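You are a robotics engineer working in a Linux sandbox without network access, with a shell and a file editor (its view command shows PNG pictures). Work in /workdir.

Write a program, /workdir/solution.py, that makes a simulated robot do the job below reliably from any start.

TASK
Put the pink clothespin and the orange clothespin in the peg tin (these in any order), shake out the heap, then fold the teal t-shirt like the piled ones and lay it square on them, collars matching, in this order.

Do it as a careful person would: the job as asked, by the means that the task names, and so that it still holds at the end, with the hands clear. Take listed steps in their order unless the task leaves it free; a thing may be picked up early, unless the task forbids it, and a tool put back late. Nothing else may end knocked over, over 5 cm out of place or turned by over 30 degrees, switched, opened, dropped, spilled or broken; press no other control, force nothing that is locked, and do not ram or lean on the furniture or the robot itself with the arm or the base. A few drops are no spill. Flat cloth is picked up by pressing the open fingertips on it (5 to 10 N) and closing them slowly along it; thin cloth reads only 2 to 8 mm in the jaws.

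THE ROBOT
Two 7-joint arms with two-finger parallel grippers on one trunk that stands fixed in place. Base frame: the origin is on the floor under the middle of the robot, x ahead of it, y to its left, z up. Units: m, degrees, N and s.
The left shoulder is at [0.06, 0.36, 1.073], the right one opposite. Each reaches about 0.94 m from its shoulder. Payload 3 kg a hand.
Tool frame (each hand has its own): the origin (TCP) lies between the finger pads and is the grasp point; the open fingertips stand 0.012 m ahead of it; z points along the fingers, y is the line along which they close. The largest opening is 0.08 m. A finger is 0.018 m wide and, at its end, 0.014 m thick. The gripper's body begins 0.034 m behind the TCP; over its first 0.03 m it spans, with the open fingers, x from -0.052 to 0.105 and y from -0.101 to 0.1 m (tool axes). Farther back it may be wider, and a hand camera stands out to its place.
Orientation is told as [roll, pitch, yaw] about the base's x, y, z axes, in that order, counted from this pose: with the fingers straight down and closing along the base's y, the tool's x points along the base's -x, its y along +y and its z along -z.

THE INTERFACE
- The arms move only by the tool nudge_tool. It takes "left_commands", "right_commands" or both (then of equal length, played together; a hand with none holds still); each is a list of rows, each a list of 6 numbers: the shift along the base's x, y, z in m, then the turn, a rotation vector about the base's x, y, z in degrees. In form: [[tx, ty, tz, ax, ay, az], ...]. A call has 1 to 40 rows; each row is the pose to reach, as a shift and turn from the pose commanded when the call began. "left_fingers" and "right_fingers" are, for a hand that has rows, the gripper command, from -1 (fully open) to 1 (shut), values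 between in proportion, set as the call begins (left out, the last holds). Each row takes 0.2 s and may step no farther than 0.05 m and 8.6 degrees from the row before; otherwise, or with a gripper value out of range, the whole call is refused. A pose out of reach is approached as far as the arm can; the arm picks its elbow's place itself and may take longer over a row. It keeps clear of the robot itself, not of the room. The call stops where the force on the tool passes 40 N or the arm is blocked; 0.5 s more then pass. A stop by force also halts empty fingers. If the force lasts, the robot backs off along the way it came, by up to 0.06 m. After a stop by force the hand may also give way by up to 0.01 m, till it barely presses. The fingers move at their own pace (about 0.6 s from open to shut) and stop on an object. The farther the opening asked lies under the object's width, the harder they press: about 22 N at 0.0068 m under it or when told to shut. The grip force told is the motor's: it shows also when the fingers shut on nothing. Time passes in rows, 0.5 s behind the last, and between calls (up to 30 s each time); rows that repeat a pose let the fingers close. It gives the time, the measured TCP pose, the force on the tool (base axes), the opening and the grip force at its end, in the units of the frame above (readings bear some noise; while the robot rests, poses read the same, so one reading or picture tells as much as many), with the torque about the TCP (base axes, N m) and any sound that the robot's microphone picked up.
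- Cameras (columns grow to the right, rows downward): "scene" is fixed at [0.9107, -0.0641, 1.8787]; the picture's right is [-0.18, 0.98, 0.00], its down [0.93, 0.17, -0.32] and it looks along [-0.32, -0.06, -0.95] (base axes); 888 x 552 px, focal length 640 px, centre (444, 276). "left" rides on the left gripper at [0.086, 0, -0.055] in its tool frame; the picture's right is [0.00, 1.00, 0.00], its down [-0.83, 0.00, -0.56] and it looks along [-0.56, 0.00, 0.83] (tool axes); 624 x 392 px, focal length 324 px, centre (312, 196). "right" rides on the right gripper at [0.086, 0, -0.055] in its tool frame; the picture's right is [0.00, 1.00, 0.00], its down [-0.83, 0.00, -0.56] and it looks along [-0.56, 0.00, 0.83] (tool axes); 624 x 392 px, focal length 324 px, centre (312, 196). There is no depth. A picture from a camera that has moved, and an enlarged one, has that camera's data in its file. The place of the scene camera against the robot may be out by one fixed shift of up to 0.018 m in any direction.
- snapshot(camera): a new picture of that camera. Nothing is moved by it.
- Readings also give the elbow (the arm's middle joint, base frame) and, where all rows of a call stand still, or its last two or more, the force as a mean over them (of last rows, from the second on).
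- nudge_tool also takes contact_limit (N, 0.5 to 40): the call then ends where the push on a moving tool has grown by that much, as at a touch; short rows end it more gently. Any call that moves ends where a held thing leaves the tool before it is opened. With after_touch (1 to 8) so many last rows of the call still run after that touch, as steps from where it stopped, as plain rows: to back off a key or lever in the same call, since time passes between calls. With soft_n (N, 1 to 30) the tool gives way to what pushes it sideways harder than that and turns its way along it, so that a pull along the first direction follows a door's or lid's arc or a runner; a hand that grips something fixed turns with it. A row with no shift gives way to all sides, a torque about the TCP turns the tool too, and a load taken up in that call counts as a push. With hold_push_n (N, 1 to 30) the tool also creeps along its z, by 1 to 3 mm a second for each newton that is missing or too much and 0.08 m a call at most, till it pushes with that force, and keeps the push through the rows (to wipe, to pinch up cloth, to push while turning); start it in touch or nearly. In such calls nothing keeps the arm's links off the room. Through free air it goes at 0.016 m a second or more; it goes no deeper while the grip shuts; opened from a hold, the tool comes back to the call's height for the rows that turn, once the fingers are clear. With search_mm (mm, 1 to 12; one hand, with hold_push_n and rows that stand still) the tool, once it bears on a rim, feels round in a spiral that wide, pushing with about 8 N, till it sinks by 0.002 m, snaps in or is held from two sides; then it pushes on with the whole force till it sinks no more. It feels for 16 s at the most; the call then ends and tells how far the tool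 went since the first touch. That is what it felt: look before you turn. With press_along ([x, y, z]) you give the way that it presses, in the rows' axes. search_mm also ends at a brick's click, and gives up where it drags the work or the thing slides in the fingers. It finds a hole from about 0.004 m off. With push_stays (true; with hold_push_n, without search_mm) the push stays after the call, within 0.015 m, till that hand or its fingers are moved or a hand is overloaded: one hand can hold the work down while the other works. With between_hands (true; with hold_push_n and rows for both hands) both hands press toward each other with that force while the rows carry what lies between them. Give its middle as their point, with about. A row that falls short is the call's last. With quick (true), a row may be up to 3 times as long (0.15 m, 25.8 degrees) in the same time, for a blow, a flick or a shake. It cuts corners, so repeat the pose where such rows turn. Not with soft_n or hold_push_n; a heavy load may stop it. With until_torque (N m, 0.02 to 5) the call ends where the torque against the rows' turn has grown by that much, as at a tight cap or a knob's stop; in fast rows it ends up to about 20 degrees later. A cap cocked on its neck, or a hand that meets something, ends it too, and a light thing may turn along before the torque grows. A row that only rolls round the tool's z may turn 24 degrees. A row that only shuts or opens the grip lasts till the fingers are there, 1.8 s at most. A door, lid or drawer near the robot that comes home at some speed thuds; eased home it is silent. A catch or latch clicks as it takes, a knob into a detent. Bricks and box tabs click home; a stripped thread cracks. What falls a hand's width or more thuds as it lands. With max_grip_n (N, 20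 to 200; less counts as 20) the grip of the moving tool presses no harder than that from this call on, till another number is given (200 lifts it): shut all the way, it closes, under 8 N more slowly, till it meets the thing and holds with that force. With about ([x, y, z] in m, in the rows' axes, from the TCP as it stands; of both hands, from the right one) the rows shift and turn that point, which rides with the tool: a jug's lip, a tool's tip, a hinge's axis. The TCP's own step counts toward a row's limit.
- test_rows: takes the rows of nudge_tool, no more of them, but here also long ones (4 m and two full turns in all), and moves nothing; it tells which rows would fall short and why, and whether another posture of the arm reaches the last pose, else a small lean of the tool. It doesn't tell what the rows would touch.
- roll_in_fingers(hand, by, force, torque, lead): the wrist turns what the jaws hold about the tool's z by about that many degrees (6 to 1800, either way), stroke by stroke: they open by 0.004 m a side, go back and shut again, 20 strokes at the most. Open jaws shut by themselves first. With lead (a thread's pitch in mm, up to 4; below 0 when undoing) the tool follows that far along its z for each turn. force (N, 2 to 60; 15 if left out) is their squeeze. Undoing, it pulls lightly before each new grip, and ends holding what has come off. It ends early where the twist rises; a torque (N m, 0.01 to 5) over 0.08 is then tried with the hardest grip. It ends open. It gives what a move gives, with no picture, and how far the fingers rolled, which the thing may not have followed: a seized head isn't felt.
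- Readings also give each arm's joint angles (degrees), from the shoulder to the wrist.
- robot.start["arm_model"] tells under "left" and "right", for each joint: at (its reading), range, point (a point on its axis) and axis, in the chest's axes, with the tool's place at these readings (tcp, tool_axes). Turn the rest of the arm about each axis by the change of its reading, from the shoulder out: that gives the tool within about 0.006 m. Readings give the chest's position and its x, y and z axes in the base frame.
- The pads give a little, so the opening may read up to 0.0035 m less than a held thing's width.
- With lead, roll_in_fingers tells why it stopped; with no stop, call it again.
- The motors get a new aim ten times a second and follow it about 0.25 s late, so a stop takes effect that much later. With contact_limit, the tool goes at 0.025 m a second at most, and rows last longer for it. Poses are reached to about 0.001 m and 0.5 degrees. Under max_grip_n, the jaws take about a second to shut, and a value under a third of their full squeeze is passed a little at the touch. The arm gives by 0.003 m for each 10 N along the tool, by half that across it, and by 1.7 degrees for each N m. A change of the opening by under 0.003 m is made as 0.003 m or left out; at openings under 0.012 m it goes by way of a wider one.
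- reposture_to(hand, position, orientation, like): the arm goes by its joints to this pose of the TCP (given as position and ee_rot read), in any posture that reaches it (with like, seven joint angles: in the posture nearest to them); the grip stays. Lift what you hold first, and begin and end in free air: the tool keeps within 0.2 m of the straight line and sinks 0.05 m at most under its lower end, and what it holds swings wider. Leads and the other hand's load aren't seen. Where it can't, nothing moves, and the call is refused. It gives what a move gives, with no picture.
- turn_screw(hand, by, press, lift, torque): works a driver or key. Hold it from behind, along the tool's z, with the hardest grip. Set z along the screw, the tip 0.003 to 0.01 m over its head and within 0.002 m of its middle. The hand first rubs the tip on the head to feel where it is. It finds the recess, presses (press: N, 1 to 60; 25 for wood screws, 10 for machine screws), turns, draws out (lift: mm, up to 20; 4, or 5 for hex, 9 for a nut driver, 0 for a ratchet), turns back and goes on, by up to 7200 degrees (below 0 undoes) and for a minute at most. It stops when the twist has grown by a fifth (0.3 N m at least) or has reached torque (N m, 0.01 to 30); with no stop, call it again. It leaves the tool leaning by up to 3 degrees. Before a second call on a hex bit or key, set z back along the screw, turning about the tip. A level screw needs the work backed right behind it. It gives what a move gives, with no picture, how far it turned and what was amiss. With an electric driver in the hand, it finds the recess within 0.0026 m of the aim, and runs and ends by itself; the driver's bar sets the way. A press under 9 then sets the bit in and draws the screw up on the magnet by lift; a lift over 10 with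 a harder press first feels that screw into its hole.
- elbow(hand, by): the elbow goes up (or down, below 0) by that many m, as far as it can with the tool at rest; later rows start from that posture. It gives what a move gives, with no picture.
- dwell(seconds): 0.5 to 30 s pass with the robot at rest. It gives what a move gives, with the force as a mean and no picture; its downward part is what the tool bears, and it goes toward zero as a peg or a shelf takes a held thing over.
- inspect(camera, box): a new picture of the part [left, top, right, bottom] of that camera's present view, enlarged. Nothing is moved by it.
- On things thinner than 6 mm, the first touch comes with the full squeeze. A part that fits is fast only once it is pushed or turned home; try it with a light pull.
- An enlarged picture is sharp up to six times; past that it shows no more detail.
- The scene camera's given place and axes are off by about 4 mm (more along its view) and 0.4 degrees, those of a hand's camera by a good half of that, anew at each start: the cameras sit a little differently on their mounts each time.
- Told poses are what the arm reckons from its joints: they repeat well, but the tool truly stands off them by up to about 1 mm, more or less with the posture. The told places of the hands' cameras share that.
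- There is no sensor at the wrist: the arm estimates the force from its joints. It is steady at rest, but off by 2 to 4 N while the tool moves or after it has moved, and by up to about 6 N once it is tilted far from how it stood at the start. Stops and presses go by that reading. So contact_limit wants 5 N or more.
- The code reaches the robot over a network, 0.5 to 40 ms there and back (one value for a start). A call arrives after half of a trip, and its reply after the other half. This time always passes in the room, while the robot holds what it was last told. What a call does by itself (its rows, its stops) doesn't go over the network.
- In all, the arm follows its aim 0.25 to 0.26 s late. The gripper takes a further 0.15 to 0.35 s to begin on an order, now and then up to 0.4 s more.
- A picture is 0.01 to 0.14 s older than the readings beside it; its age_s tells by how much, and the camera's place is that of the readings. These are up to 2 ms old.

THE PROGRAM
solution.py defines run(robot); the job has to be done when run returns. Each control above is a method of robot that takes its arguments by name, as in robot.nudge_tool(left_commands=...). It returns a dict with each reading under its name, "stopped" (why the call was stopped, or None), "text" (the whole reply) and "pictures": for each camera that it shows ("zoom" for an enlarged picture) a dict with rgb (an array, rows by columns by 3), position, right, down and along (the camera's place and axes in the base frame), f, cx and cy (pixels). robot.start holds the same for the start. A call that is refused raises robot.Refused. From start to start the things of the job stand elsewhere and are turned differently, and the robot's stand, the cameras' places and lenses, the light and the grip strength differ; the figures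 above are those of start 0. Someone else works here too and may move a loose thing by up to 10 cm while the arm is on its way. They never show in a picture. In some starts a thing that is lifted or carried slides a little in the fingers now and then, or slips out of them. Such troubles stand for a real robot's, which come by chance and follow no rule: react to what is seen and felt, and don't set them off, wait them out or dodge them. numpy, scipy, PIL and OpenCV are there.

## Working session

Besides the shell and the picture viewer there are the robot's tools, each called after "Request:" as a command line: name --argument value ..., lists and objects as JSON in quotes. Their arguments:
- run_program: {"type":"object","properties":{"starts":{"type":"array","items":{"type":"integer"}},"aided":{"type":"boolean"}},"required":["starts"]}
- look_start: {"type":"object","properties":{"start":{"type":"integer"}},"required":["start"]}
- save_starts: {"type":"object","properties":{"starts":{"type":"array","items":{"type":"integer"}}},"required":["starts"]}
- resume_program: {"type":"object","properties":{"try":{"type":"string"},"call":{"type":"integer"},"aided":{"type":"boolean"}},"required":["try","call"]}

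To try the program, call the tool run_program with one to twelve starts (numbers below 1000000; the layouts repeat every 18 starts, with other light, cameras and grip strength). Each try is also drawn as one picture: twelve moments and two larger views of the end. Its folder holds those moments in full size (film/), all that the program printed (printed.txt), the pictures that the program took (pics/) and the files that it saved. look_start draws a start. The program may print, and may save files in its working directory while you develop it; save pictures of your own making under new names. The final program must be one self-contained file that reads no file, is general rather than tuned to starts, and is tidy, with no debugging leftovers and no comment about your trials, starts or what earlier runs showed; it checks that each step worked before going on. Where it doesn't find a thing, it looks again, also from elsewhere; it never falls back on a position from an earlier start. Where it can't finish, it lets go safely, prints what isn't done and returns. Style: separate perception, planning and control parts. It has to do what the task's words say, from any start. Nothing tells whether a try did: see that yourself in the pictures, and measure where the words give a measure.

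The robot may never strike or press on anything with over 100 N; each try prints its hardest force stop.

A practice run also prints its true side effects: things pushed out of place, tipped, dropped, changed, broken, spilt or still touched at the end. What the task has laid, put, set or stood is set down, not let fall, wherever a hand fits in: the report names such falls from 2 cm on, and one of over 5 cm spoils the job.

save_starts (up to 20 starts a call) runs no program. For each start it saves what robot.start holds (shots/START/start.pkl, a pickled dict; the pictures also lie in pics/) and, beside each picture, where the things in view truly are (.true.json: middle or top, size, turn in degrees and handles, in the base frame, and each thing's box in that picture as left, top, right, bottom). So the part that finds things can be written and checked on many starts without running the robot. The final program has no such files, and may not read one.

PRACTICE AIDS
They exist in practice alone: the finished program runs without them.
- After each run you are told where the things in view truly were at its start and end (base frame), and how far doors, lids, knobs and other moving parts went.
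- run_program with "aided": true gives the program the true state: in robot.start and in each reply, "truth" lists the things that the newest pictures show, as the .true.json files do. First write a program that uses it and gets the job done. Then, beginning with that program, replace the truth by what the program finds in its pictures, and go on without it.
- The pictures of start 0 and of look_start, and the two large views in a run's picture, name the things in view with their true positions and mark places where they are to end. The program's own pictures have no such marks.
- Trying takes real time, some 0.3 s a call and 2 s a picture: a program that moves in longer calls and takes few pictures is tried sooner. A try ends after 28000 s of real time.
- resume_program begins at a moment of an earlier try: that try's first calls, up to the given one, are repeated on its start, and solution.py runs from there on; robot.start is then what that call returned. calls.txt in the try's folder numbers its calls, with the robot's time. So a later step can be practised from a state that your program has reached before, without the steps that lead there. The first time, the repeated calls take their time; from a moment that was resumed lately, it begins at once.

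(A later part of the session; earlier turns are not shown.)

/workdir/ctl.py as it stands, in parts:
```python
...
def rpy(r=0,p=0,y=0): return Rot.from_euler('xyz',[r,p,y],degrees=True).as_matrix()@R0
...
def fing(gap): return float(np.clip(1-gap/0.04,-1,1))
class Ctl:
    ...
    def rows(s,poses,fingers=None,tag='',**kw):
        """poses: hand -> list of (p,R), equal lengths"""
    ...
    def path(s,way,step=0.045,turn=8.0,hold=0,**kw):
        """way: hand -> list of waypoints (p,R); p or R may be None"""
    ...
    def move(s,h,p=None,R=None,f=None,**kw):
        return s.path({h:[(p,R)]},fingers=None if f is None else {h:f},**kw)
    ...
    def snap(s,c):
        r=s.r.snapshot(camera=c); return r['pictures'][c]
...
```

```bash
cd /workdir; ls runs; for d in runs/00[45]*; do grep -v '^     [lr]' $d/printed.txt; ls $d/pics | grep png; done
```

```text
002_start3
003_start7
004_start11
004_start7
wall 1798329697.617285
[5.6s rt5] above stop=None
[6.8s rt13] down stop=stopped in row 2 (left hand): the force on the tool passed its limit at 40 N (the readings are from after the stop); the commanded pose is now the measured one
[12.3s rt52] close stop=None
[17.5s rt96] up stop=None
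   SHIRT ([[0.343, 0.076, 0.91], [0.464, 0.051, 1.127], [0.45, 0.042, 1.689], [0.497, 0.079, 0.981]], [0.417, -0.035, 1.313], 0.07)
[20.4s rt120] shake stop=None
   SHIRT ([[0.362, 0.01, 0.896], [0.463, 0.076, 1.128], [0.45, 0.042, 1.688], [0.464, 0.109, 0.976]], [0.478, -0.032, 1.309], 0.06)
wall 1798329820.7491155
000_left.png
000_right.png
000_scene.png
003_left.png
009_right.png
011_right.png
012_scene.png
wall 1798329698.3392284
[5.3s rt4] above stop=None
[6.6s rt13] down stop=stopped in row 2 (right hand): the force on the tool passed its limit at 40 N (the readings are from after the stop); the commanded pose is now the measured one
[12.2s rt53] close stop=None
[17.1s rt96] up stop=None
   SHIRT ([[0.476, 0.033, 0.954], [0.464, -0.084, 1.173], [0.447, -0.045, 1.671], [0.522, -0.072, 1.022]], [0.371, -0.075, 1.349], 0.07)
[20.1s rt120] shake stop=None
   SHIRT ([[0.454, 0.05, 0.938], [0.488, -0.07, 1.171], [0.447, -0.044, 1.671], [0.532, -0.044, 1.018]], [0.386, -0.082, 1.343], 0.07)
wall 1798329821.7866213
000_left.png
000_right.png
000_scene.png
003_right.png
008_left.png
011_left.png
012_scene.png
```

```bash
cd /workdir; python3 -c "
import cv2,numpy as np
L=[cv2.imread(p)[:,200:430] for p in ['runs/004_start7/pics/008_left.png','runs/004_start7/pics/011_left.png','runs/004_start11/pics/009_right.png','runs/004_start11/pics/011_right.png']]
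cv2.imwrite('tmp/a.jpg',cv2.resize(np.hstack(L),None,fx=1.8,fy=1.8,interpolation=cv2.INTER_CUBIC))
"; cat runs/004_start7/calls.txt
```

```text
1 5.3 s nudge_tool
2 5.4 s snapshot
3 6.6 s nudge_tool
4 12.2 s nudge_tool
5 17.1 s nudge_tool
6 17.1 s snapshot
7 20.1 s nudge_tool
8 20.1 s snapshot
9 20.1 s snapshot
```

View /workdir/tmp/a.jpg

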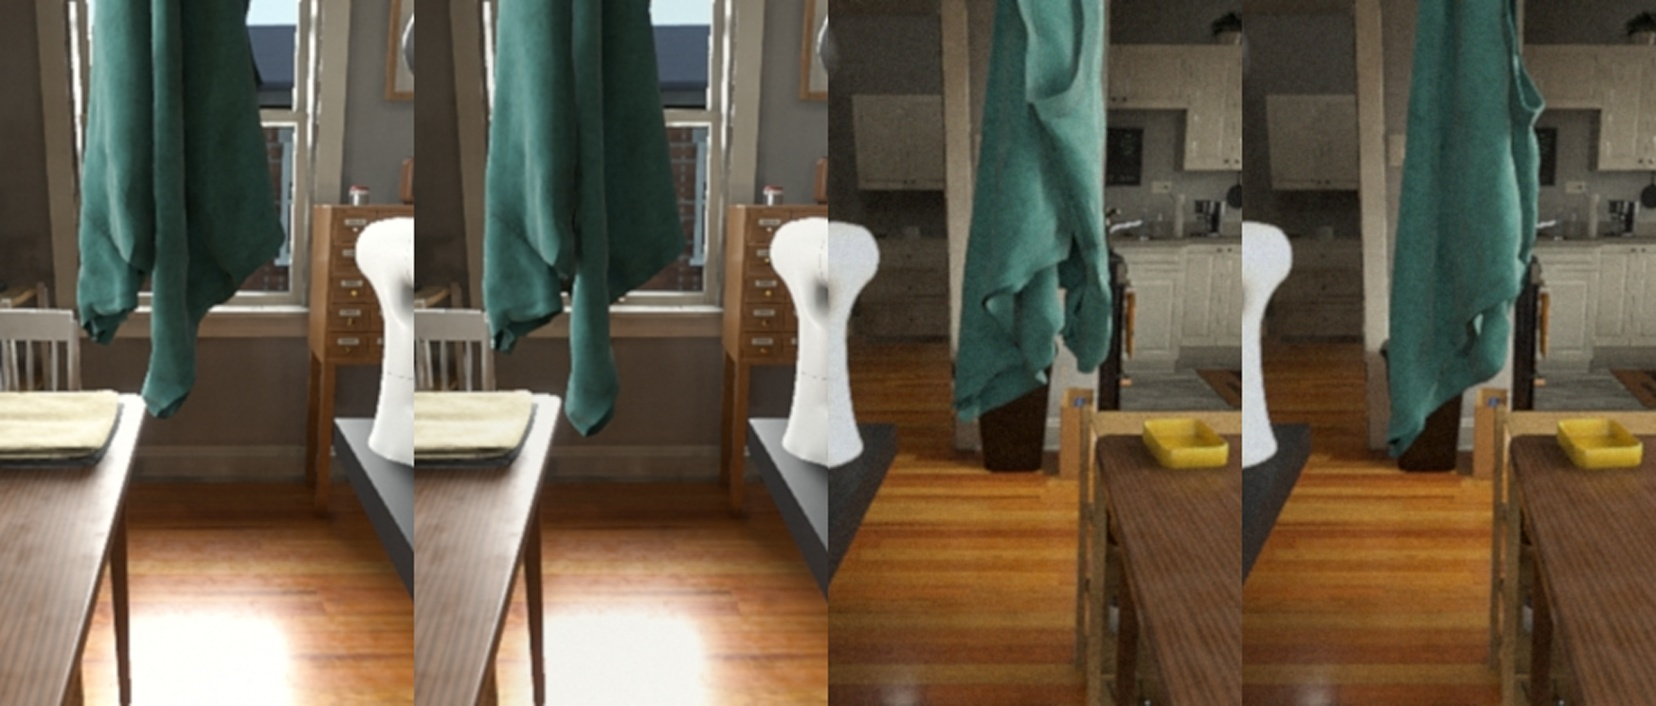

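```bash
cd /workdir; cat > exp.py <<'EOF'
def shirt(c,cam='scene'):
    r=c.r.snapshot(camera=cam)
    t=[x for x in r.get('truth',[]) if x['name']=='teal t-shirt']
    if not t:
        t=[x for x in c.r.snapshot(camera='scene').get('truth',[]) if x['name']=='teal t-shirt']
    t=t[0]; print('   SHIRT',t['own_corners'],t['neck'],t['lies_open']); return np.array(t['own_corners']+[t['neck']])
SH={'left':np.array([0.06,0.36]),'right':np.array([0.06,-0.36])}
def lean(h,p,yaw,tilt):
    d=np.array(p[:2])-SH[h]; d/=np.linalg.norm(d)
    return Rot.from_rotvec(np.radians(tilt)*np.array([d[1],-d[0],0])).as_matrix()@rpy(0,0,yaw)
def need(h,p):
    return float(np.interp(np.linalg.norm(np.array(p[:2])-SH[h]),[0.785,0.83,0.86,0.875],[0,15,30,45]))
def pinch(c,h,p,yaw,gap=0.045,z=0.75):
    R=lean(h,p,yaw,need(h,p))
    c.path({h:[([p[0],p[1],z+0.13],R),([p[0],p[1],z+0.04],R)]},fingers={h:fing(gap)},tag='above')
    c.move(h,[p[0],p[1],z+0.008],contact_limit=6,tag='touch')
    c.move(h,f=1,tag='close')
def run(robot):
    c=Ctl(robot); print('wall',time.time())
    var=int(round(robot.start['left_position'][0]*1e4))%2
    t=[x for x in robot.start['truth'] if x['name']=='teal t-shirt'][0]
    p=np.array(t['own_corners'][2]); ctr=np.array(t['centre'])
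    p=p+0.015*(ctr-p)/np.linalg.norm(ctr-p)
    c.move('right',[0.5,-0.35,1.1],rpy(0,0,60))
    pinch(c,'left',p,0)
    c.path({'left':[([0.68,0.02,1.2],lean('left',[0.68,0],-30,45)),([0.66,0.0,1.6],lean('left',[0.66,0],-30,88))]},tag='up')
    P,R=c.cmd['left']
    c.rows({'left':[(P+[0,0,d],R) for d in (-0.04,0.03,-0.04,0.03,0,0)]},quick=True,tag='shake')
    c.path({'left':[([0.66,0.02,1.53],R),([0.62,0.24,1.40],lean('left',[0.62,0.24],-15,70))]},tag='tail')
    K=shirt(c,'right')
    p=K[0]+[0,0.02,0]
    pinch(c,'right',p,90,gap=0.06)
    c.snap('right')
    Rl=lean('left',[0.55,0.36],-90,35); Rr=lean('right',[0.55,-0.36],90,35)
    c.path({'left':[([0.6,0.28,1.45],None),([0.56,0.35,1.36],Rl)],'right':[([0.6,-0.1,1.05],None),([0.56,-0.37,1.36],Rr)]},tag='diag',hold=3)
    K=shirt(c)
    c.path({'left':[([0.60,0.35,1.22],Rl),([0.84,0.33,1.02],Rl),([0.86,0.22,0.88],Rl)],'right':[([0.60,-0.37,1.22],Rr),([0.84,-0.37,1.02],Rr),([0.84,-0.37,0.95],Rr)]},tag='lay')
    K=shirt(c)
    c.move('left',f=fing(0.05),tag='open')
    c.path({'left':[([0.8,0.2,1.05],None),([0.55,0.05,1.1],rpy(0,0,0))]},tag='view')
    K=shirt(c,'left')
    p=K[3]+[0.02,0,0]
    pinch(c,'left',p,-90+0,gap=0.05)
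    c.snap('left')
    Rl=lean('left',[0.6,0.36],-90,55); Rr=lean('right',[0.6,-0.36],90,55)
    c.path({'left':[([0.62,0.0,1.1],None),([0.6,0.14,1.5],Rl)],'right':[([0.7,-0.38,1.15],None),([0.6,-0.38,1.5],Rr)]},tag='side',hold=3)
    K=shirt(c); c.snap('left'); c.snap('right')
    print('wall',time.time())
EOF
cat ctl.py exp.py > solution.py
```

```text
(no output)
```

Request:
run_program --starts '[1,7,11,17,3,5]' --aided true

```text
start 1: the program ran to its end; ended at 52 s after 27 calls; force stops 0; side effects: line tee is still touched; picture: runs/005_start1/film.png
truly, at the start (base frame, m): pink clothespin middle [0.633, -0.588, 0.758], turned -103.0 degrees; peg tin inside top [0.631, 0.297, 0.754], turned -87.0 degrees; orange clothespin middle [0.757, -0.592, 0.758], turned -94.0 degrees; teal t-shirt middle [0.724, 0.005, 0.791], its own corners (two of the hem, then the upper outer ends) [[0.629, -0.008, 0.759], [0.732, 0.027, 0.751], [0.638, -0.102, 0.758], [0.649, 0.069, 0.751]], the middle of its top edge [0.83, -0.029, 0.754], 12% lying open; peg tin middle [0.631, 0.297, 0.767], turned -87.0 degrees; folded beige t-shirt middle [0.765, -0.399, 0.779], turned -87.0 degrees
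truly, at the end (base frame, m): pink clothespin middle [0.633, -0.588, 0.758], turned -103.0 degrees; peg tin inside top [0.631, 0.297, 0.754], turned -87.0 degrees; orange clothespin middle [0.757, -0.592, 0.758], turned -94.0 degrees; teal t-shirt middle [0.624, -0.069, 1.24], its own corners (two of the hem, then the upper outer ends) [[0.615, -0.404, 1.504], [0.627, -0.41, 1.071], [0.654, 0.007, 0.868], [0.613, 0.144, 1.49]], the middle of its top edge [0.611, 0.169, 1.158], 11% lying open
89.8] F [-2.4, 0.8, -1.2] gap 0.0034 q [23.2, 51.0, -15.4, 85.3, 11.5, 10.9, -83.3]
     r [0.8401, -0.3708, 0.9505] [-35.4, 0.4, 89.9] F [-1.6, -1.2, 3.2] gap 0.0038 q [4.3, 37.1, -5.0, 97.1, 10.2, 10.7, -98.2]
   SHIRT [[0.855, -0.397, 0.948], [0.768, -0.095, 0.752], [0.865, 0.234, 0.871], [0.584, -0.151, 0.751]] [0.714, 0.192, 0.752] 0.42
[35.2s rt430] open stop=None
     l [0.8601, 0.2201, 0.8791] [35.0, -0.3, -89.7] F [-1.9, 0.5, -1.5] gap 0.0498 q [23.2, 51.0, -15.2, 85.4, 11.5, 10.9, -83.3]
     r [0.8402, -0.3706, 0.9497] [-35.3, 0.4, 89.9] F [-1.8, -1.7, 2.6] gap 0.0038 q [4.3, 37.1, -5.0, 97.0, 10.2, 10.9, -98.1]
[39.2s rt475] view stop=None
     l [0.5496, 0.0495, 1.0992] [-0.1, -0.1, 0.3] F [0.4, -0.1, 0.9] gap 0.0498 q [72.9, 5.7, -41.9, 109.0, 4.2, 66.7, 29.7]
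     r [0.8401, -0.3707, 0.9498] [-35.3, 0.4, 89.9] F [-1.6, -0.6, 1.3] gap 0.0038 q [4.3, 37.1, -5.0, 97.0, 10.1, 10.9, -98.1]
   SHIRT [[0.855, -0.396, 0.947], [0.768, -0.095, 0.752], [0.937, 0.221, 0.765], [0.584, -0.151, 0.751]] [0.714, 0.192, 0.752] 0.42
[42.7s rt508] above stop=None
     l [0.6042, -0.1509, 0.7894] [-0.1, 0.1, -89.8] F [-0.8, -0.1, -1.1] gap 0.0498 q [54.6, 58.3, -16.2, 72.2, 17.6, 52.1, -55.0]
     r [0.8403, -0.3707, 0.9496] [-35.3, 0.4, 89.9] F [-1.9, -0.5, 0.2] gap 0.0038 q [4.3, 37.1, -5.0, 97.0, 10.1, 10.9, -98.1]
[44.5s rt526] touch stop=stopped in row 1 (left hand): the force on the tool changed by as much as was asked; the commanded pose now lies on the row's line, as far along as the tool got
     l [0.6045, -0.151, 0.7662] [0.0, 0.0, -89.7] F [0.0, -0.1, 0.6] gap 0.0498 q [54.0, 61.0, -15.4, 70.8, 17.5, 50.6, -54.8]
     r [0.8401, -0.3706, 0.9498] [-35.3, 0.4, 89.9] F [-2.0, 0.4, 0.0] gap 0.0038 q [4.3, 37.1, -5.0, 97.0, 10.1, 10.9, -98.1]
[46.7s rt547] close stop=None
     l [0.6043, -0.1506, 0.7662] [-0.1, 0.2, -89.7] F [0.0, 0.0, 2.1] gap 0.0038 q [54.0, 61.0, -15.4, 70.7, 17.4, 50.8, -54.7]
     r [0.8401, -0.3706, 0.9498] [-35.3, 0.4, 89.9] F [-1.9, 0.4, 0.0] gap 0.0038 q [4.3, 37.1, -5.0, 97.0, 10.1, 10.9, -98.1]
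[51.6s rt602] side stop=None
     l [0.5989, 0.1388, 1.5005] [54.9, 0.3, -90.0] F [1.1, -2.6, 1.0] gap 0.0038 q [55.8, -13.7, -22.6, 89.8, -37.2, 57.1, -51.5]
     r [0.5993, -0.3787, 1.5006] [-55.3, 0.0, 89.8] F [-2.3, 4.1, 0.3] gap 0.0034 q [6.8, -22.5, -6.8, 102.0, -2.9, 45.1, -89.7]
   SHIRT [[0.615, -0.404, 1.504], [0.626, -0.41, 1.071], [0.654, 0.009, 0.868], [0.613, 0.144, 1.49]] [0.609, 0.168, 1.158] 0.11
wall 1798330764.7668288

start 7: the program ran to its end; ended at 52 s after 27 calls; force stops 0; side effects: line tee is still touched; picture: runs/005_start7/film.png
truly, at the start (base frame, m): pink clothespin middle [0.642, -0.59, 0.758], turned -80.0 degrees; peg tin inside top [0.639, 0.294, 0.754], turned -74.0 degrees; orange clothespin middle [0.75, -0.579, 0.758], turned -81.0 degrees; teal t-shirt middle [0.724, 0.005, 0.791], its own corners (two of the hem, then the upper outer ends) [[0.629, -0.008, 0.759], [0.732, 0.027, 0.751], [0.638, -0.102, 0.758], [0.649, 0.069, 0.751]], the middle of its top edge [0.83, -0.029, 0.754], 12% lying open; folded beige t-shirt middle [0.762, -0.393, 0.779], turned -88.0 degrees; folded grey t-shirt middle [0.769, -0.4, 0.759], turned -91.0 degrees
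truly, at the end (base frame, m): pink clothespin middle [0.642, -0.59, 0.758], turned -80.0 degrees; orange clothespin middle [0.75, -0.579, 0.758], turned -81.0 degrees; teal t-shirt middle [0.624, -0.074, 1.241], its own corners (two of the hem, then the upper outer ends) [[0.622, -0.411, 1.494], [0.611, -0.384, 1.06], [0.662, -0.007, 0.873], [0.612, 0.142, 1.49]], the middle of its top edge [0.602, 0.163, 1.158], 11% lying open
truly, parts that move: brown carton back bottom flap turns from 90 (shut) to 0 (open) degrees: 0 at the start, 0 to 0 on the way, 0 at the end; brown carton front bottom flap turns from 90 (shut) to 0 (open) degrees: 0 at the start, 0 to 0 on the way, 0 at the end; brown carton left bottom flap turns from 90 (shut) to 0 (open) degrees: 0 at the start, 0 to 0 on the way, 0 at the end
 0.8788] [34.8, -0.1, -89.7] F [0.6, -1.0, -0.3] gap 0.0035 q [24.1, 51.2, -16.3, 85.4, 13.7, 11.1, -84.7]
     r [0.84, -0.37, 0.9491] [-34.9, 0.1, 90.0] F [-1.0, -0.5, -0.2] gap 0.003 q [-3.4, 37.0, 2.7, 97.0, -3.9, 11.2, -88.3]
   SHIRT [[0.862, -0.4, 0.936], [0.755, -0.087, 0.751], [0.865, 0.236, 0.87], [0.589, -0.155, 0.751]] [0.718, 0.188, 0.752] 0.41
[35.6s rt432] open stop=None
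     l [0.8595, 0.221, 0.8788] [34.8, -0.1, -90.1] F [-1.8, -0.2, -0.3] gap 0.0498 q [23.7, 51.1, -15.8, 85.5, 13.6, 11.0, -85.3]
     r [0.84, -0.3701, 0.9491] [-34.9, 0.1, 90.0] F [-1.1, -0.4, -0.3] gap 0.003 q [-3.4, 37.0, 2.8, 97.0, -3.9, 11.1, -88.3]
[39.5s rt478] view stop=None
     l [0.5496, 0.0504, 1.0988] [-0.1, 0.1, 0.2] F [0.1, -0.2, 1.0] gap 0.0498 q [73.3, 5.8, -42.5, 108.9, 4.4, 66.9, 29.4]
     r [0.84, -0.37, 0.9492] [-34.9, 0.1, 90.0] F [-1.6, 0.0, -0.4] gap 0.003 q [-3.5, 37.0, 2.8, 97.0, -3.9, 11.2, -88.3]
   SHIRT [[0.862, -0.4, 0.936], [0.755, -0.087, 0.751], [0.899, 0.25, 0.766], [0.589, -0.155, 0.751]] [0.718, 0.188, 0.752] 0.41
[43.1s rt514] above stop=None
     l [0.6086, -0.1546, 0.7886] [-0.2, 0.1, -89.9] F [1.6, -0.8, -0.7] gap 0.0498 q [55.6, 60.1, -18.3, 69.5, 20.0, 53.6, -55.9]
     r [0.8401, -0.37, 0.949] [-34.9, 0.1, 90.0] F [-1.4, 0.5, -1.0] gap 0.003 q [-3.5, 37.0, 2.8, 97.0, -3.9, 11.2, -88.3]
[44.9s rt532] touch stop=stopped in row 1 (left hand): the force on the tool changed by as much as was asked; the commanded pose now lies on the row's line, as far along as the tool got
     l [0.609, -0.1553, 0.7655] [-0.1, 0.0, -89.8] F [-0.2, -0.5, 3.4] gap 0.0498 q [54.9, 62.8, -17.5, 67.9, 19.8, 52.2, -55.6]
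     r [0.8399, -0.3701, 0.9491] [-34.9, 0.1, 90.0] F [-1.6, 0.6, -0.9] gap 0.003 q [-3.5, 37.0, 2.8, 97.0, -3.9, 11.1, -88.3]
[47.1s rt555] close stop=None
     l [0.609, -0.1547, 0.7653] [-0.2, 0.0, -89.8] F [-1.8, 0.1, 3.6] gap 0.0043 q [54.8, 62.8, -17.4, 67.9, 19.8, 52.2, -55.6]
     r [0.8399, -0.3701, 0.9492] [-34.9, 0.1, 90.0] F [-1.6, 0.6, -0.8] gap 0.003 q [-3.5, 37.0, 2.8, 97.0, -3.9, 11.1, -88.3]
[52.0s rt611] side stop=None
     l [0.599, 0.1388, 1.4997] [55.2, 0.3, -90.2] F [-0.1, -6.5, 0.1] gap 0.0043 q [59.4, -14.3, -25.4, 90.2, -38.8, 57.1, -50.6]
     r [0.5994, -0.3781, 1.5] [-54.8, 0.0, 90.2] F [-1.3, 4.3, -0.6] gap 0.003 q [-6.7, -22.2, 3.2, 101.7, 5.5, 45.8, -95.1]
   SHIRT [[0.622, -0.411, 1.494], [0.613, -0.385, 1.059], [0.661, -0.008, 0.873], [0.612, 0.142, 1.49]] [0.603, 0.162, 1.157] 0.11
wall 1798330771.1294885

start 11: the program ran to its end; ended at 51 s after 27 calls; force stops 0; side effects: line tee is still touched; picture: runs/005_start11/film.png
truly, at the start (base frame, m): pink clothespin middle [0.682, -0.598, 0.758], turned -90.0 degrees; peg tin inside top [0.684, 0.337, 0.754], turned -84.0 degrees; orange clothespin middle [0.774, -0.59, 0.758], turned -86.0 degrees; teal t-shirt middle [0.736, -0.025, 0.791], its own corners (two of the hem, then the upper outer ends) [[0.831, -0.012, 0.759], [0.728, -0.047, 0.751], [0.822, 0.082, 0.758], [0.811, -0.089, 0.751]], the middle of its top edge [0.63, 0.009, 0.754], 12% lying open; folded beige t-shirt middle [0.765, -0.399, 0.779], turned -87.0 degrees; folded grey t-shirt middle [0.77, -0.405, 0.759], turned -90.0 degrees
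truly, at the end (base frame, m): pink clothespin middle [0.682, -0.598, 0.758], turned -90.0 degrees; peg tin inside top [0.684, 0.337, 0.754], turned -84.0 degrees; orange clothespin middle [0.774, -0.59, 0.758], turned -86.0 degrees; teal t-shirt middle [0.623, -0.083, 1.254], its own corners (two of the hem, then the upper outer ends) [[0.604, -0.395, 1.5], [0.584, -0.346, 1.119], [0.622, -0.007, 0.869], [0.611, 0.141, 1.491]], the middle of its top edge [0.632, 0.165, 1.16], 11% lying open
truly, parts that move: brown carton back bottom flap turns from 90 (shut) to 0 (open) degrees: 0 at the start, 0 to 0 on the way, 0 at the end; brown carton front bottom flap turns from 90 (shut) to 0 (open) degrees: 0 at the start, 0 to 0 on the way, 0 at the end; brown carton left bottom flap turns from 90 (shut) to 0 (open) degrees: 0 at the start, 0 to 0 on the way, 0 at the end
8] [34.8, 0.0, -89.7] F [1.3, -1.5, -2.3] gap 0.0034 q [24.9, 51.2, -17.1, 85.6, 14.9, 11.2, -85.5]
     r [0.8398, -0.3707, 0.9492] [-35.2, 0.1, 89.9] F [1.1, 1.1, -0.3] gap 0.0046 q [1.1, 36.9, -1.7, 97.3, 4.8, 10.7, -94.4]
   SHIRT [[0.844, -0.388, 0.947], [0.785, -0.095, 0.751], [0.868, 0.209, 0.868], [0.6, -0.136, 0.751]] [0.729, 0.2, 0.752] 0.4
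[34.4s rt409] open stop=None
     l [0.8596, 0.2201, 0.8796] [34.9, -0.1, -90.1] F [1.1, -1.8, -1.7] gap 0.0502 q [24.4, 51.2, -16.5, 85.4, 14.8, 11.1, -86.0]
     r [0.8399, -0.3707, 0.9493] [-35.2, 0.1, 90.0] F [0.7, 0.3, -0.3] gap 0.0046 q [1.0, 36.9, -1.7, 97.2, 4.8, 10.7, -94.5]
[38.3s rt450] view stop=None
     l [0.5486, 0.0498, 1.0993] [-0.1, 0.0, 0.3] F [0.0, -1.3, -0.7] gap 0.0502 q [77.1, 6.0, -46.4, 109.1, 4.8, 66.8, 29.4]
     r [0.8397, -0.3708, 0.9491] [-35.2, 0.1, 90.0] F [0.6, -0.5, -1.7] gap 0.0046 q [1.0, 36.9, -1.7, 97.3, 4.8, 10.7, -94.4]
   SHIRT [[0.844, -0.388, 0.947], [0.785, -0.095, 0.751], [0.908, 0.291, 0.775], [0.6, -0.136, 0.751]] [0.729, 0.2, 0.752] 0.4
[41.7s rt490] above stop=None
     l [0.6194, -0.1368, 0.79] [-0.2, 0.2, -89.9] F [-0.4, -0.7, -0.5] gap 0.0502 q [55.6, 59.6, -20.4, 70.9, 22.0, 53.5, -58.6]
     r [0.8397, -0.3706, 0.9493] [-35.2, 0.1, 90.0] F [0.5, -0.1, -0.6] gap 0.0046 q [1.0, 36.9, -1.7, 97.3, 4.8, 10.7, -94.4]
[43.7s rt507] touch stop=stopped in row 1 (left hand): the force on the tool changed by as much as was asked; the commanded pose now lies on the row's line, as far along as the tool got
     l [0.6195, -0.1366, 0.7651] [-0.2, 0.2, -89.9] F [-0.2, -0.5, 0.1] gap 0.0504 q [54.8, 62.4, -19.4, 69.5, 21.9, 51.9, -58.4]
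     r [0.8396, -0.3707, 0.9493] [-35.2, 0.1, 90.0] F [-0.1, 0.2, -0.7] gap 0.0046 q [1.0, 36.9, -1.6, 97.3, 4.8, 10.7, -94.4]
[46.0s rt530] close stop=None
     l [0.6194, -0.1361, 0.765] [0.0, 0.1, -90.0] F [-0.6, 0.0, 1.6] gap 0.0046 q [54.9, 62.1, -19.4, 70.0, 21.9, 51.5, -58.5]
     r [0.8396, -0.3707, 0.9494] [-35.2, 0.1, 90.0] F [-0.2, 0.2, -0.7] gap 0.0046 q [1.0, 36.9, -1.6, 97.3, 4.8, 10.7, -94.4]
[50.9s rt589] side stop=None
     l [0.5987, 0.1382, 1.4999] [55.2, 0.0, -90.3] F [2.0, -7.2, -3.4] gap 0.0043 q [61.8, -14.7, -27.2, 90.2, -39.5, 57.3, -50.2]
     r [0.5989, -0.3783, 1.5003] [-55.2, 0.1, 90.3] F [0.3, 5.5, -1.4] gap 0.0046 q [1.2, -22.4, -2.6, 102.1, 0.9, 45.2, -92.4]
   SHIRT [[0.604, -0.395, 1.5], [0.585, -0.347, 1.119], [0.621, -0.006, 0.869], [0.611, 0.141, 1.491]] [0.632, 0.165, 1.16] 0.11
wall 1798330748.0262506

start 17: the program ran to its end; ended at 56 s after 27 calls; force stops 0; side effects: line tee is still touched; picture: runs/005_start17/film.png
truly, at the start (base frame, m): pink clothespin middle [0.649, -0.581, 0.758], turned -94.0 degrees; peg tin inside top [0.642, 0.323, 0.754], turned -105.0 degrees; orange clothespin middle [0.771, -0.591, 0.758], turned -98.0 degrees; teal t-shirt middle [0.736, -0.025, 0.791], its own corners (two of the hem, then the upper outer ends) [[0.831, -0.012, 0.759], [0.728, -0.047, 0.751], [0.822, 0.082, 0.758], [0.811, -0.089, 0.751]], the middle of its top edge [0.63, 0.009, 0.754], 12% lying open; peg tin middle [0.642, 0.323, 0.767], turned -105.0 degrees
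truly, at the end (base frame, m): pink clothespin middle [0.649, -0.581, 0.758], turned -94.0 degrees; peg tin inside top [0.642, 0.323, 0.754], turned -105.0 degrees; orange clothespin middle [0.771, -0.591, 0.758], turned -98.0 degrees; teal t-shirt middle [0.626, -0.09, 1.264], its own corners (two of the hem, then the upper outer ends) [[0.613, -0.399, 1.504], [0.645, -0.382, 1.134], [0.677, -0.041, 0.883], [0.605, 0.138, 1.495]], the middle of its top edge [0.613, 0.152, 1.161], 11% lying open
0.1, -89.9] F [-0.5, -1.3, 1.6] gap 0.004 q [22.6, 50.6, -14.6, 85.7, 10.0, 11.1, -82.6]
     r [0.8396, -0.3699, 0.949] [-35.2, 0.2, 89.9] F [1.2, -0.7, 0.3] gap 0.0053 q [5.8, 37.2, -6.4, 96.9, 13.4, 11.1, -100.4]
   SHIRT [[0.853, -0.386, 0.954], [0.813, -0.112, 0.751], [0.867, 0.21, 0.87], [0.605, -0.141, 0.751]] [0.741, 0.194, 0.752] 0.38
[38.9s rt479] open stop=None
     l [0.8595, 0.2204, 0.8791] [34.7, -0.1, -89.9] F [-0.8, -1.3, 2.1] gap 0.0495 q [22.6, 50.8, -14.7, 85.5, 10.0, 11.1, -82.4]
     r [0.8396, -0.37, 0.9491] [-35.2, 0.2, 89.9] F [1.2, -0.6, 0.2] gap 0.0053 q [5.8, 37.2, -6.4, 97.0, 13.4, 11.1, -100.4]
[42.8s rt519] view stop=None
     l [0.5485, 0.0505, 1.0997] [0.0, -0.3, -0.1] F [1.4, -2.8, -0.2] gap 0.0495 q [67.0, 4.9, -35.6, 109.3, 2.9, 66.5, 30.2]
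     r [0.8397, -0.3693, 0.9489] [-35.2, 0.2, 89.9] F [2.6, 0.4, 0.4] gap 0.0053 q [5.9, 37.2, -6.5, 97.0, 13.3, 11.1, -100.3]
   SHIRT [[0.853, -0.385, 0.954], [0.813, -0.112, 0.751], [0.868, 0.272, 0.801], [0.605, -0.141, 0.751]] [0.741, 0.194, 0.752] 0.38
[46.3s rt557] above stop=None
     l [0.6243, -0.1409, 0.7896] [-0.3, -0.3, -90.0] F [-0.2, -1.2, 1.5] gap 0.0495 q [51.0, 59.7, -14.0, 68.9, 15.6, 53.2, -55.7]
     r [0.8398, -0.3694, 0.9488] [-35.2, 0.2, 89.9] F [1.6, 0.5, 0.4] gap 0.0053 q [5.9, 37.2, -6.4, 97.0, 13.3, 11.1, -100.3]
[48.3s rt577] touch stop=stopped in row 1 (left hand): the force on the tool changed by as much as was asked; the commanded pose now lies on the row's line, as far along as the tool got
     l [0.6249, -0.1415, 0.7655] [-0.2, -0.3, -90.0] F [-0.7, -2.8, 2.7] gap 0.0495 q [50.4, 62.6, -13.2, 67.2, 15.5, 51.8, -55.5]
     r [0.8396, -0.3693, 0.949] [-35.2, 0.2, 89.9] F [1.0, 0.3, 0.3] gap 0.0053 q [5.8, 37.2, -6.4, 97.0, 13.3, 11.1, -100.3]
[50.6s rt603] close stop=None
     l [0.6245, -0.141, 0.7656] [0.0, 0.0, -90.0] F [-0.5, -1.4, 3.1] gap 0.0045 q [50.6, 62.5, -13.4, 67.4, 15.2, 51.7, -55.2]
     r [0.8396, -0.3693, 0.949] [-35.2, 0.2, 89.9] F [0.9, 0.4, 0.0] gap 0.0053 q [5.8, 37.2, -6.4, 97.0, 13.3, 11.1, -100.3]
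[55.5s rt656] side stop=None
     l [0.5984, 0.1383, 1.5003] [55.0, 0.2, -90.0] F [-1.4, -7.8, 0.4] gap 0.0045 q [52.4, -13.5, -19.9, 90.0, -36.1, 56.6, -51.8]
     r [0.5987, -0.3764, 1.5] [-55.0, 0.0, 90.3] F [3.9, 6.5, 0.1] gap 0.005 q [9.6, -22.7, -8.6, 102.0, -4.2, 45.5, -89.0]
   SHIRT [[0.613, -0.399, 1.504], [0.644, -0.386, 1.134], [0.677, -0.041, 0.883], [0.605, 0.138, 1.495]] [0.614, 0.151, 1.161] 0.11
wall 1798330814.3201382

start 3: the program ran to its end; ended at 51 s after 27 calls; force stops 0; side effects: line tee is still touched; picture: runs/005_start3/film.png
truly, at the start (base frame, m): pink clothespin middle [0.632, -0.586, 0.758], turned -86.0 degrees; peg tin inside top [0.659, 0.318, 0.754], turned -68.0 degrees; orange clothespin middle [0.747, -0.575, 0.758], turned -91.0 degrees; teal t-shirt middle [0.724, 0.005, 0.791], its own corners (two of the hem, then the upper outer ends) [[0.629, -0.008, 0.759], [0.732, 0.027, 0.751], [0.638, -0.102, 0.758], [0.649, 0.069, 0.751]], the middle of its top edge [0.83, -0.029, 0.754], 12% lying open; folded beige t-shirt middle [0.765, -0.399, 0.779], turned -87.0 degrees; folded grey t-shirt middle [0.77, -0.405, 0.759], turned -90.0 degrees; peg tin middle [0.659, 0.318, 0.767], turned -68.0 degrees
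truly, at the end (base frame, m): pink clothespin middle [0.632, -0.586, 0.758], turned -86.0 degrees; peg tin inside top [0.659, 0.318, 0.754], turned -68.0 degrees; orange clothespin middle [0.747, -0.575, 0.758], turned -91.0 degrees; teal t-shirt middle [0.619, -0.061, 1.234], its own corners (two of the hem, then the upper outer ends) [[0.612, -0.405, 1.478], [0.627, -0.372, 1.029], [0.639, 0.0, 0.873], [0.611, 0.142, 1.491]], the middle of its top edge [0.596, 0.176, 1.163], 10% lying open
 F [-0.2, -0.2, 1.9] gap 0.0034 q [23.8, 51.0, -15.9, 85.5, 13.1, 10.9, -85.0]
     r [0.8389, -0.3699, 0.9501] [-34.9, -0.1, 89.9] F [-0.7, 1.4, 0.3] gap 0.0015 q [-8.3, 37.1, 7.7, 97.0, -12.5, 11.5, -82.1]
   SHIRT [[0.853, -0.403, 0.936], [0.752, -0.086, 0.751], [0.865, 0.236, 0.871], [0.585, -0.15, 0.751]] [0.718, 0.191, 0.752] 0.43
[33.9s rt417] open stop=None
     l [0.859, 0.2203, 0.8788] [34.9, 0.0, -90.2] F [0.0, -0.4, 2.5] gap 0.0498 q [23.8, 51.0, -15.8, 85.6, 13.2, 10.9, -85.0]
     r [0.8394, -0.3702, 0.9491] [-34.8, -0.2, 89.9] F [-0.6, 1.4, -0.5] gap 0.0015 q [-8.4, 37.2, 7.7, 96.9, -12.4, 11.6, -82.2]
[37.8s rt461] view stop=None
     l [0.5491, 0.0499, 1.0989] [0.1, -0.2, -0.1] F [1.1, 0.3, -0.9] gap 0.0498 q [72.0, 5.4, -40.9, 109.2, 3.7, 66.6, 29.7]
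     r [0.8395, -0.3706, 0.9489] [-34.8, -0.2, 89.9] F [1.4, 0.6, -1.1] gap 0.0015 q [-8.4, 37.3, 7.7, 96.8, -12.4, 11.6, -82.2]
   SHIRT [[0.853, -0.403, 0.934], [0.752, -0.086, 0.751], [0.941, 0.255, 0.771], [0.585, -0.15, 0.751]] [0.718, 0.191, 0.752] 0.44
[41.3s rt500] above stop=None
     l [0.6042, -0.1496, 0.7893] [0.0, -0.1, -90.2] F [-0.5, 0.4, -1.1] gap 0.0498 q [55.3, 58.3, -17.2, 72.6, 18.8, 51.8, -56.0]
     r [0.8395, -0.3702, 0.9491] [-34.8, -0.2, 90.0] F [-1.6, 0.6, 0.7] gap 0.0015 q [-8.4, 37.3, 7.8, 96.8, -12.4, 11.6, -82.1]
[43.3s rt519] touch stop=stopped in row 1 (left hand): the force on the tool changed by as much as was asked; the commanded pose now lies on the row's line, as far along as the tool got
     l [0.6046, -0.1505, 0.7651] [0.1, -0.2, -90.2] F [0.2, 0.9, 1.6] gap 0.0494 q [54.5, 61.1, -16.3, 71.1, 18.7, 50.2, -55.8]
     r [0.8394, -0.3703, 0.9491] [-34.8, -0.2, 89.9] F [-1.2, 0.7, 0.6] gap 0.0015 q [-8.4, 37.3, 7.8, 96.8, -12.4, 11.6, -82.1]
[45.6s rt544] close stop=None
     l [0.6048, -0.1498, 0.765] [0.1, -0.1, -90.2] F [1.6, 1.0, 2.5] gap 0.0042 q [54.5, 61.0, -16.3, 71.2, 18.5, 50.2, -55.8]
     r [0.8393, -0.3702, 0.9492] [-34.8, -0.2, 89.9] F [-0.8, 1.1, 0.8] gap 0.0015 q [-8.4, 37.2, 7.8, 96.8, -12.4, 11.6, -82.1]
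[50.5s rt601] side stop=None
     l [0.5989, 0.1392, 1.5005] [55.1, 0.1, -89.9] F [0.6, -4.2, 2.6] gap 0.0042 q [57.1, -14.0, -23.6, 90.0, -37.9, 57.1, -50.8]
     r [0.5987, -0.3777, 1.5006] [-54.8, -0.2, 90.1] F [1.8, 5.3, -0.1] gap 0.0015 q [-17.2, -22.8, 10.9, 101.5, 11.8, 46.5, -98.7]
   SHIRT [[0.612, -0.405, 1.478], [0.627, -0.371, 1.029], [0.637, 0.0, 0.873], [0.611, 0.142, 1.491]] [0.597, 0.175, 1.163] 0.1
wall 1798330761.1652534

start 5: the program ran to its end; ended at 52 s after 27 calls; force stops 0; side effects: line tee is still touched; picture: runs/005_start5/film.png
truly, at the start (base frame, m): pink clothespin middle [0.664, -0.587, 0.758], turned -85.0 degrees; peg tin inside top [0.679, 0.298, 0.754], turned -84.0 degrees; orange clothespin middle [0.772, -0.595, 0.758], turned -84.0 degrees; teal t-shirt middle [0.736, -0.025, 0.791], its own corners (two of the hem, then the upper outer ends) [[0.831, -0.012, 0.759], [0.728, -0.047, 0.751], [0.822, 0.082, 0.758], [0.811, -0.089, 0.751]], the middle of its top edge [0.63, 0.009, 0.754], 12% lying open; folded beige t-shirt middle [0.765, -0.399, 0.779], turned -87.0 degrees; folded grey t-shirt middle [0.77, -0.405, 0.759], turned -90.0 degrees; peg tin middle [0.679, 0.298, 0.767], turned -84.0 degrees
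truly, at the end (base frame, m): pink clothespin middle [0.664, -0.587, 0.758], turned -85.0 degrees; peg tin inside top [0.679, 0.298, 0.754], turned -84.0 degrees; orange clothespin middle [0.772, -0.595, 0.758], turned -84.0 degrees; teal t-shirt middle [0.621, -0.082, 1.252], its own corners (two of the hem, then the upper outer ends) [[0.599, -0.406, 1.502], [0.595, -0.362, 1.112], [0.623, -0.019, 0.869], [0.611, 0.14, 1.491]], the middle of its top edge [0.608, 0.16, 1.155], 11% lying open
, 0.8797] [34.8, 0.0, -89.8] F [-2.0, -1.7, 2.2] gap 0.0039 q [21.2, 50.5, -13.2, 85.6, 6.1, 10.9, -79.6]
     r [0.8393, -0.3702, 0.9498] [-35.2, 0.4, 89.7] F [0.5, 1.3, 0.6] gap 0.0042 q [2.6, 36.9, -3.3, 97.3, 6.5, 10.7, -95.2]
   SHIRT [[0.84, -0.399, 0.952], [0.789, -0.093, 0.751], [0.868, 0.216, 0.869], [0.599, -0.139, 0.751]] [0.729, 0.201, 0.752] 0.41
[35.0s rt410] open stop=None
     l [0.8593, 0.2198, 0.879] [34.7, -0.2, -89.7] F [-0.3, -1.8, 2.6] gap 0.0504 q [21.2, 50.5, -13.1, 85.7, 6.1, 10.9, -79.5]
     r [0.8393, -0.3699, 0.9493] [-35.1, 0.4, 89.8] F [0.3, 1.2, -0.8] gap 0.0042 q [2.7, 36.9, -3.3, 97.3, 6.5, 10.8, -95.2]
[38.9s rt453] view stop=None
     l [0.5487, 0.05, 1.0989] [-0.3, -0.3, 0.3] F [0.8, -0.2, 0.4] gap 0.0504 q [65.6, 4.8, -34.2, 109.5, 3.1, 66.2, 30.5]
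     r [0.8393, -0.3698, 0.9493] [-35.1, 0.4, 89.8] F [1.7, 0.7, 0.4] gap 0.0042 q [2.6, 36.9, -3.3, 97.3, 6.4, 10.8, -95.2]
   SHIRT [[0.84, -0.399, 0.951], [0.789, -0.093, 0.751], [0.88, 0.269, 0.811], [0.599, -0.139, 0.751]] [0.729, 0.201, 0.752] 0.41
[42.3s rt494] above stop=None
     l [0.6197, -0.1399, 0.7902] [-0.2, -0.2, -89.8] F [-1.2, -0.9, 1.7] gap 0.0504 q [50.6, 58.6, -12.8, 70.7, 14.2, 52.3, -54.7]
     r [0.8389, -0.3699, 0.9497] [-35.1, 0.4, 89.8] F [1.4, -0.1, -0.6] gap 0.0042 q [2.6, 36.9, -3.3, 97.3, 6.4, 10.9, -95.2]
[44.2s rt511] touch stop=stopped in row 1 (left hand): the force on the tool changed by as much as was asked; the commanded pose now lies on the row's line, as far along as the tool got
     l [0.619, -0.1385, 0.7651] [-0.3, 0.0, -89.8] F [-0.8, -1.6, 2.1] gap 0.0504 q [50.1, 61.2, -12.1, 69.6, 14.0, 50.7, -54.7]
     r [0.839, -0.37, 0.9496] [-35.1, 0.4, 89.8] F [1.6, 0.4, 0.1] gap 0.0042 q [2.6, 36.9, -3.3, 97.3, 6.4, 10.8, -95.2]
[46.7s rt537] close stop=None
     l [0.6187, -0.139, 0.7652] [-0.1, -0.1, -89.8] F [-2.1, -0.1, 3.5] gap 0.0048 q [50.1, 61.1, -12.1, 69.9, 13.9, 50.4, -54.5]
     r [0.839, -0.37, 0.9496] [-35.1, 0.4, 89.8] F [1.7, 0.4, -0.1] gap 0.0042 q [2.6, 36.9, -3.3, 97.3, 6.4, 10.8, -95.2]
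[51.7s rt593] side stop=None
     l [0.5986, 0.1379, 1.5008] [55.1, 0.0, -90.3] F [0.4, -4.6, 1.8] gap 0.0048 q [50.4, -13.4, -18.4, 90.2, -35.2, 55.9, -52.3]
     r [0.5982, -0.3781, 1.5005] [-55.3, 0.3, 90.0] F [2.6, 4.9, -0.9] gap 0.0042 q [3.8, -22.6, -4.5, 102.3, -1.2, 45.0, -91.0]
   SHIRT [[0.599, -0.407, 1.502], [0.6, -0.364, 1.112], [0.622, -0.02, 0.869], [0.611, 0.14, 1.491]] [0.612, 0.159, 1.155] 0.11
wall 1798330752.8213801
```

```bash
cd /workdir; cat runs/005_start7/calls.txt | tr '\n' ';'; ls runs/005_start7/pics | grep png | tr '\n' ' '; grep -A2 -E 'touch|diag' runs/005_start7/printed.txt | cut -c1-150 | head -16; grep SHIRT runs/005_start7/printed.txt
cat > mont.py <<'EOF'
import sys,cv2,numpy as np,glob
def mont(paths,cols=3,w=600,out='tmp/a.jpg'):
    ims=[]
    for p in paths:
        im=cv2.imread(p) if isinstance(p,str) else p
        im=cv2.resize(im,(w,int(w*im.shape[0]/im.shape[1])),interpolation=cv2.INTER_AREA if w<im.shape[1] else cv2.INTER_CUBIC)
        if isinstance(p,str): cv2.putText(im,p.replace('runs/','').replace('pics/','').replace('.png',''),(3,14),0,0.45,(0,255,255),1)
        ims.append(im)
    h=max(i.shape[0] for i in ims); ims=[np.pad(i,((0,h-i.shape[0]),(0,0),(0,0))) for i in ims]
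    while len(ims)%cols: ims.append(ims[0]*0)
    cv2.imwrite(out,np.vstack([np.hstack(ims[i:i+cols]) for i in range(0,len(ims),cols)]),[1,88])
if __name__=='__main__':
    mont([p for a in sys.argv[3:] for p in sorted(glob.glob(a))],int(sys.argv[1]),int(sys.argv[2]))
EOF
python3 mont.py 3 520 'runs/005_start7/pics/0[0-9][1-9]*.png' 'runs/005_start7/pics/0[1-9]0*.png'
```

```text
1 2.1 s nudge_tool;2 4.8 s nudge_tool;3 6.8 s nudge_tool;4 8.9 s nudge_tool;5 13.3 s nudge_tool;6 15.1 s nudge_tool;7 17.3 s nudge_tool;8 17.3 s snapshot;9 21.1 s nudge_tool;10 22.4 s nudge_tool;11 23.9 s nudge_tool;12 24.0 s snapshot;13 29.1 s nudge_tool;14 29.2 s snapshot;15 33.5 s nudge_tool;16 33.5 s snapshot;17 35.6 s nudge_tool;18 39.5 s nudge_tool;19 39.6 s snapshot;20 43.1 s nudge_tool;21 44.9 s nudge_tool;22 47.1 s nudge_tool;23 47.1 s snapshot;24 52.0 s nudge_tool;25 52.1 s snapshot;26 52.1 s snapshot;27 52.2 s snapshot;000_left.png 000_right.png 000_scene.png 010_right.png 015_right.png 018_scene.png 020_scene.png 024_left.png 029_left.png 032_scene.png 033_left.png 034_right.png [6.8s rt45] touch stop=stopped in row 1 (left hand): the force on the tool changed by as much as was asked; the commanded pose now lies on the row's l
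     l [0.6473, -0.0908, 0.7664] [0.0, -0.1, 0.0] F [-0.2, 1.0, 1.9] gap 0.045 q [34.8, 58.3, 3.8, 73.9, -4.4, 48.0, 39.7]
     r [0.5, -0.3501, 1.1] [-0.3, 0.2, 60.1] F [0.0, -0.8, -1.1] gap 0.08 q [5.6, -20.0, -3.9, 135.5, -1.8, 64.3, -57.3]
--
[22.4s rt250] touch stop=stopped in row 1 (right hand): the force on the tool changed by as much as was asked; the commanded pose now lies on the row'
     l [0.6195, 0.2404, 1.3989] [7.6, -69.7, -20.3] F [-0.3, 0.2, -1.1] gap 0.0037 q [6.7, -22.6, 5.6, 125.8, 9.4, 7.0, -10.3]
     r [0.7501, 0.1393, 0.7817] [-21.6, -14.6, 92.7] F [0.2, -0.2, 1.4] gap 0.0597 q [31.5, 72.0, 7.3, 55.1, -12.1, 27.6, -48.3]
--
[29.1s rt346] diag stop=None
     l [0.56, 0.3511, 1.3588] [34.8, 0.0, -89.7] F [-0.8, 0.0, -0.8] gap 0.0035 q [20.5, -28.7, -14.2, 116.6, -12.3, 56.9, -80.2]
     r [0.5596, -0.37, 1.3591] [-34.9, 0.1, 90.1] F [-1.0, -0.6, 0.0] gap 0.003 q [-6.3, -27.8, 3.7, 116.9, 3.8, 55.9, -93.8]
--
[44.9s rt532] touch stop=stopped in row 1 (left hand): the force on the tool changed by as much as was asked; the commanded pose now lies on the row's
     l [0.609, -0.1553, 0.7655] [-0.1, 0.0, -89.8] F [-0.2, -0.5, 3.4] gap 0.0498 q [54.9, 62.8, -17.5, 67.9, 19.8, 52.2, -55.6]
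     r [0.8399, -0.3701, 0.9491] [-34.9, 0.1, 90.0] F [-1.6, 0.6, -0.9] gap 0.003 q [-3.5, 37.0, 2.8, 97.0, -3.9, 11.1, -88.3]
   SHIRT [[0.75, 0.119, 0.767], [0.6, 0.235, 0.896], [0.625, 0.239, 1.383], [0.665, 0.161, 0.755]] [0.604, 0.31, 1.071] 0.08
   SHIRT [[0.581, -0.401, 1.346], [0.585, -0.078, 1.009], [0.565, 0.366, 1.35], [0.57, -0.153, 0.872]] [0.578, 0.193, 1.013] 0.13
   SHIRT [[0.862, -0.4, 0.936], [0.755, -0.087, 0.751], [0.865, 0.236, 0.87], [0.589, -0.155, 0.751]] [0.718, 0.188, 0.752] 0.41
   SHIRT [[0.862, -0.4, 0.936], [0.755, -0.087, 0.751], [0.899, 0.25, 0.766], [0.589, -0.155, 0.751]] [0.718, 0.188, 0.752] 0.41
   SHIRT [[0.622, -0.411, 1.494], [0.613, -0.385, 1.059], [0.661, -0.008, 0.873], [0.612, 0.142, 1.49]] [0.603, 0.162, 1.157] 0.11
```

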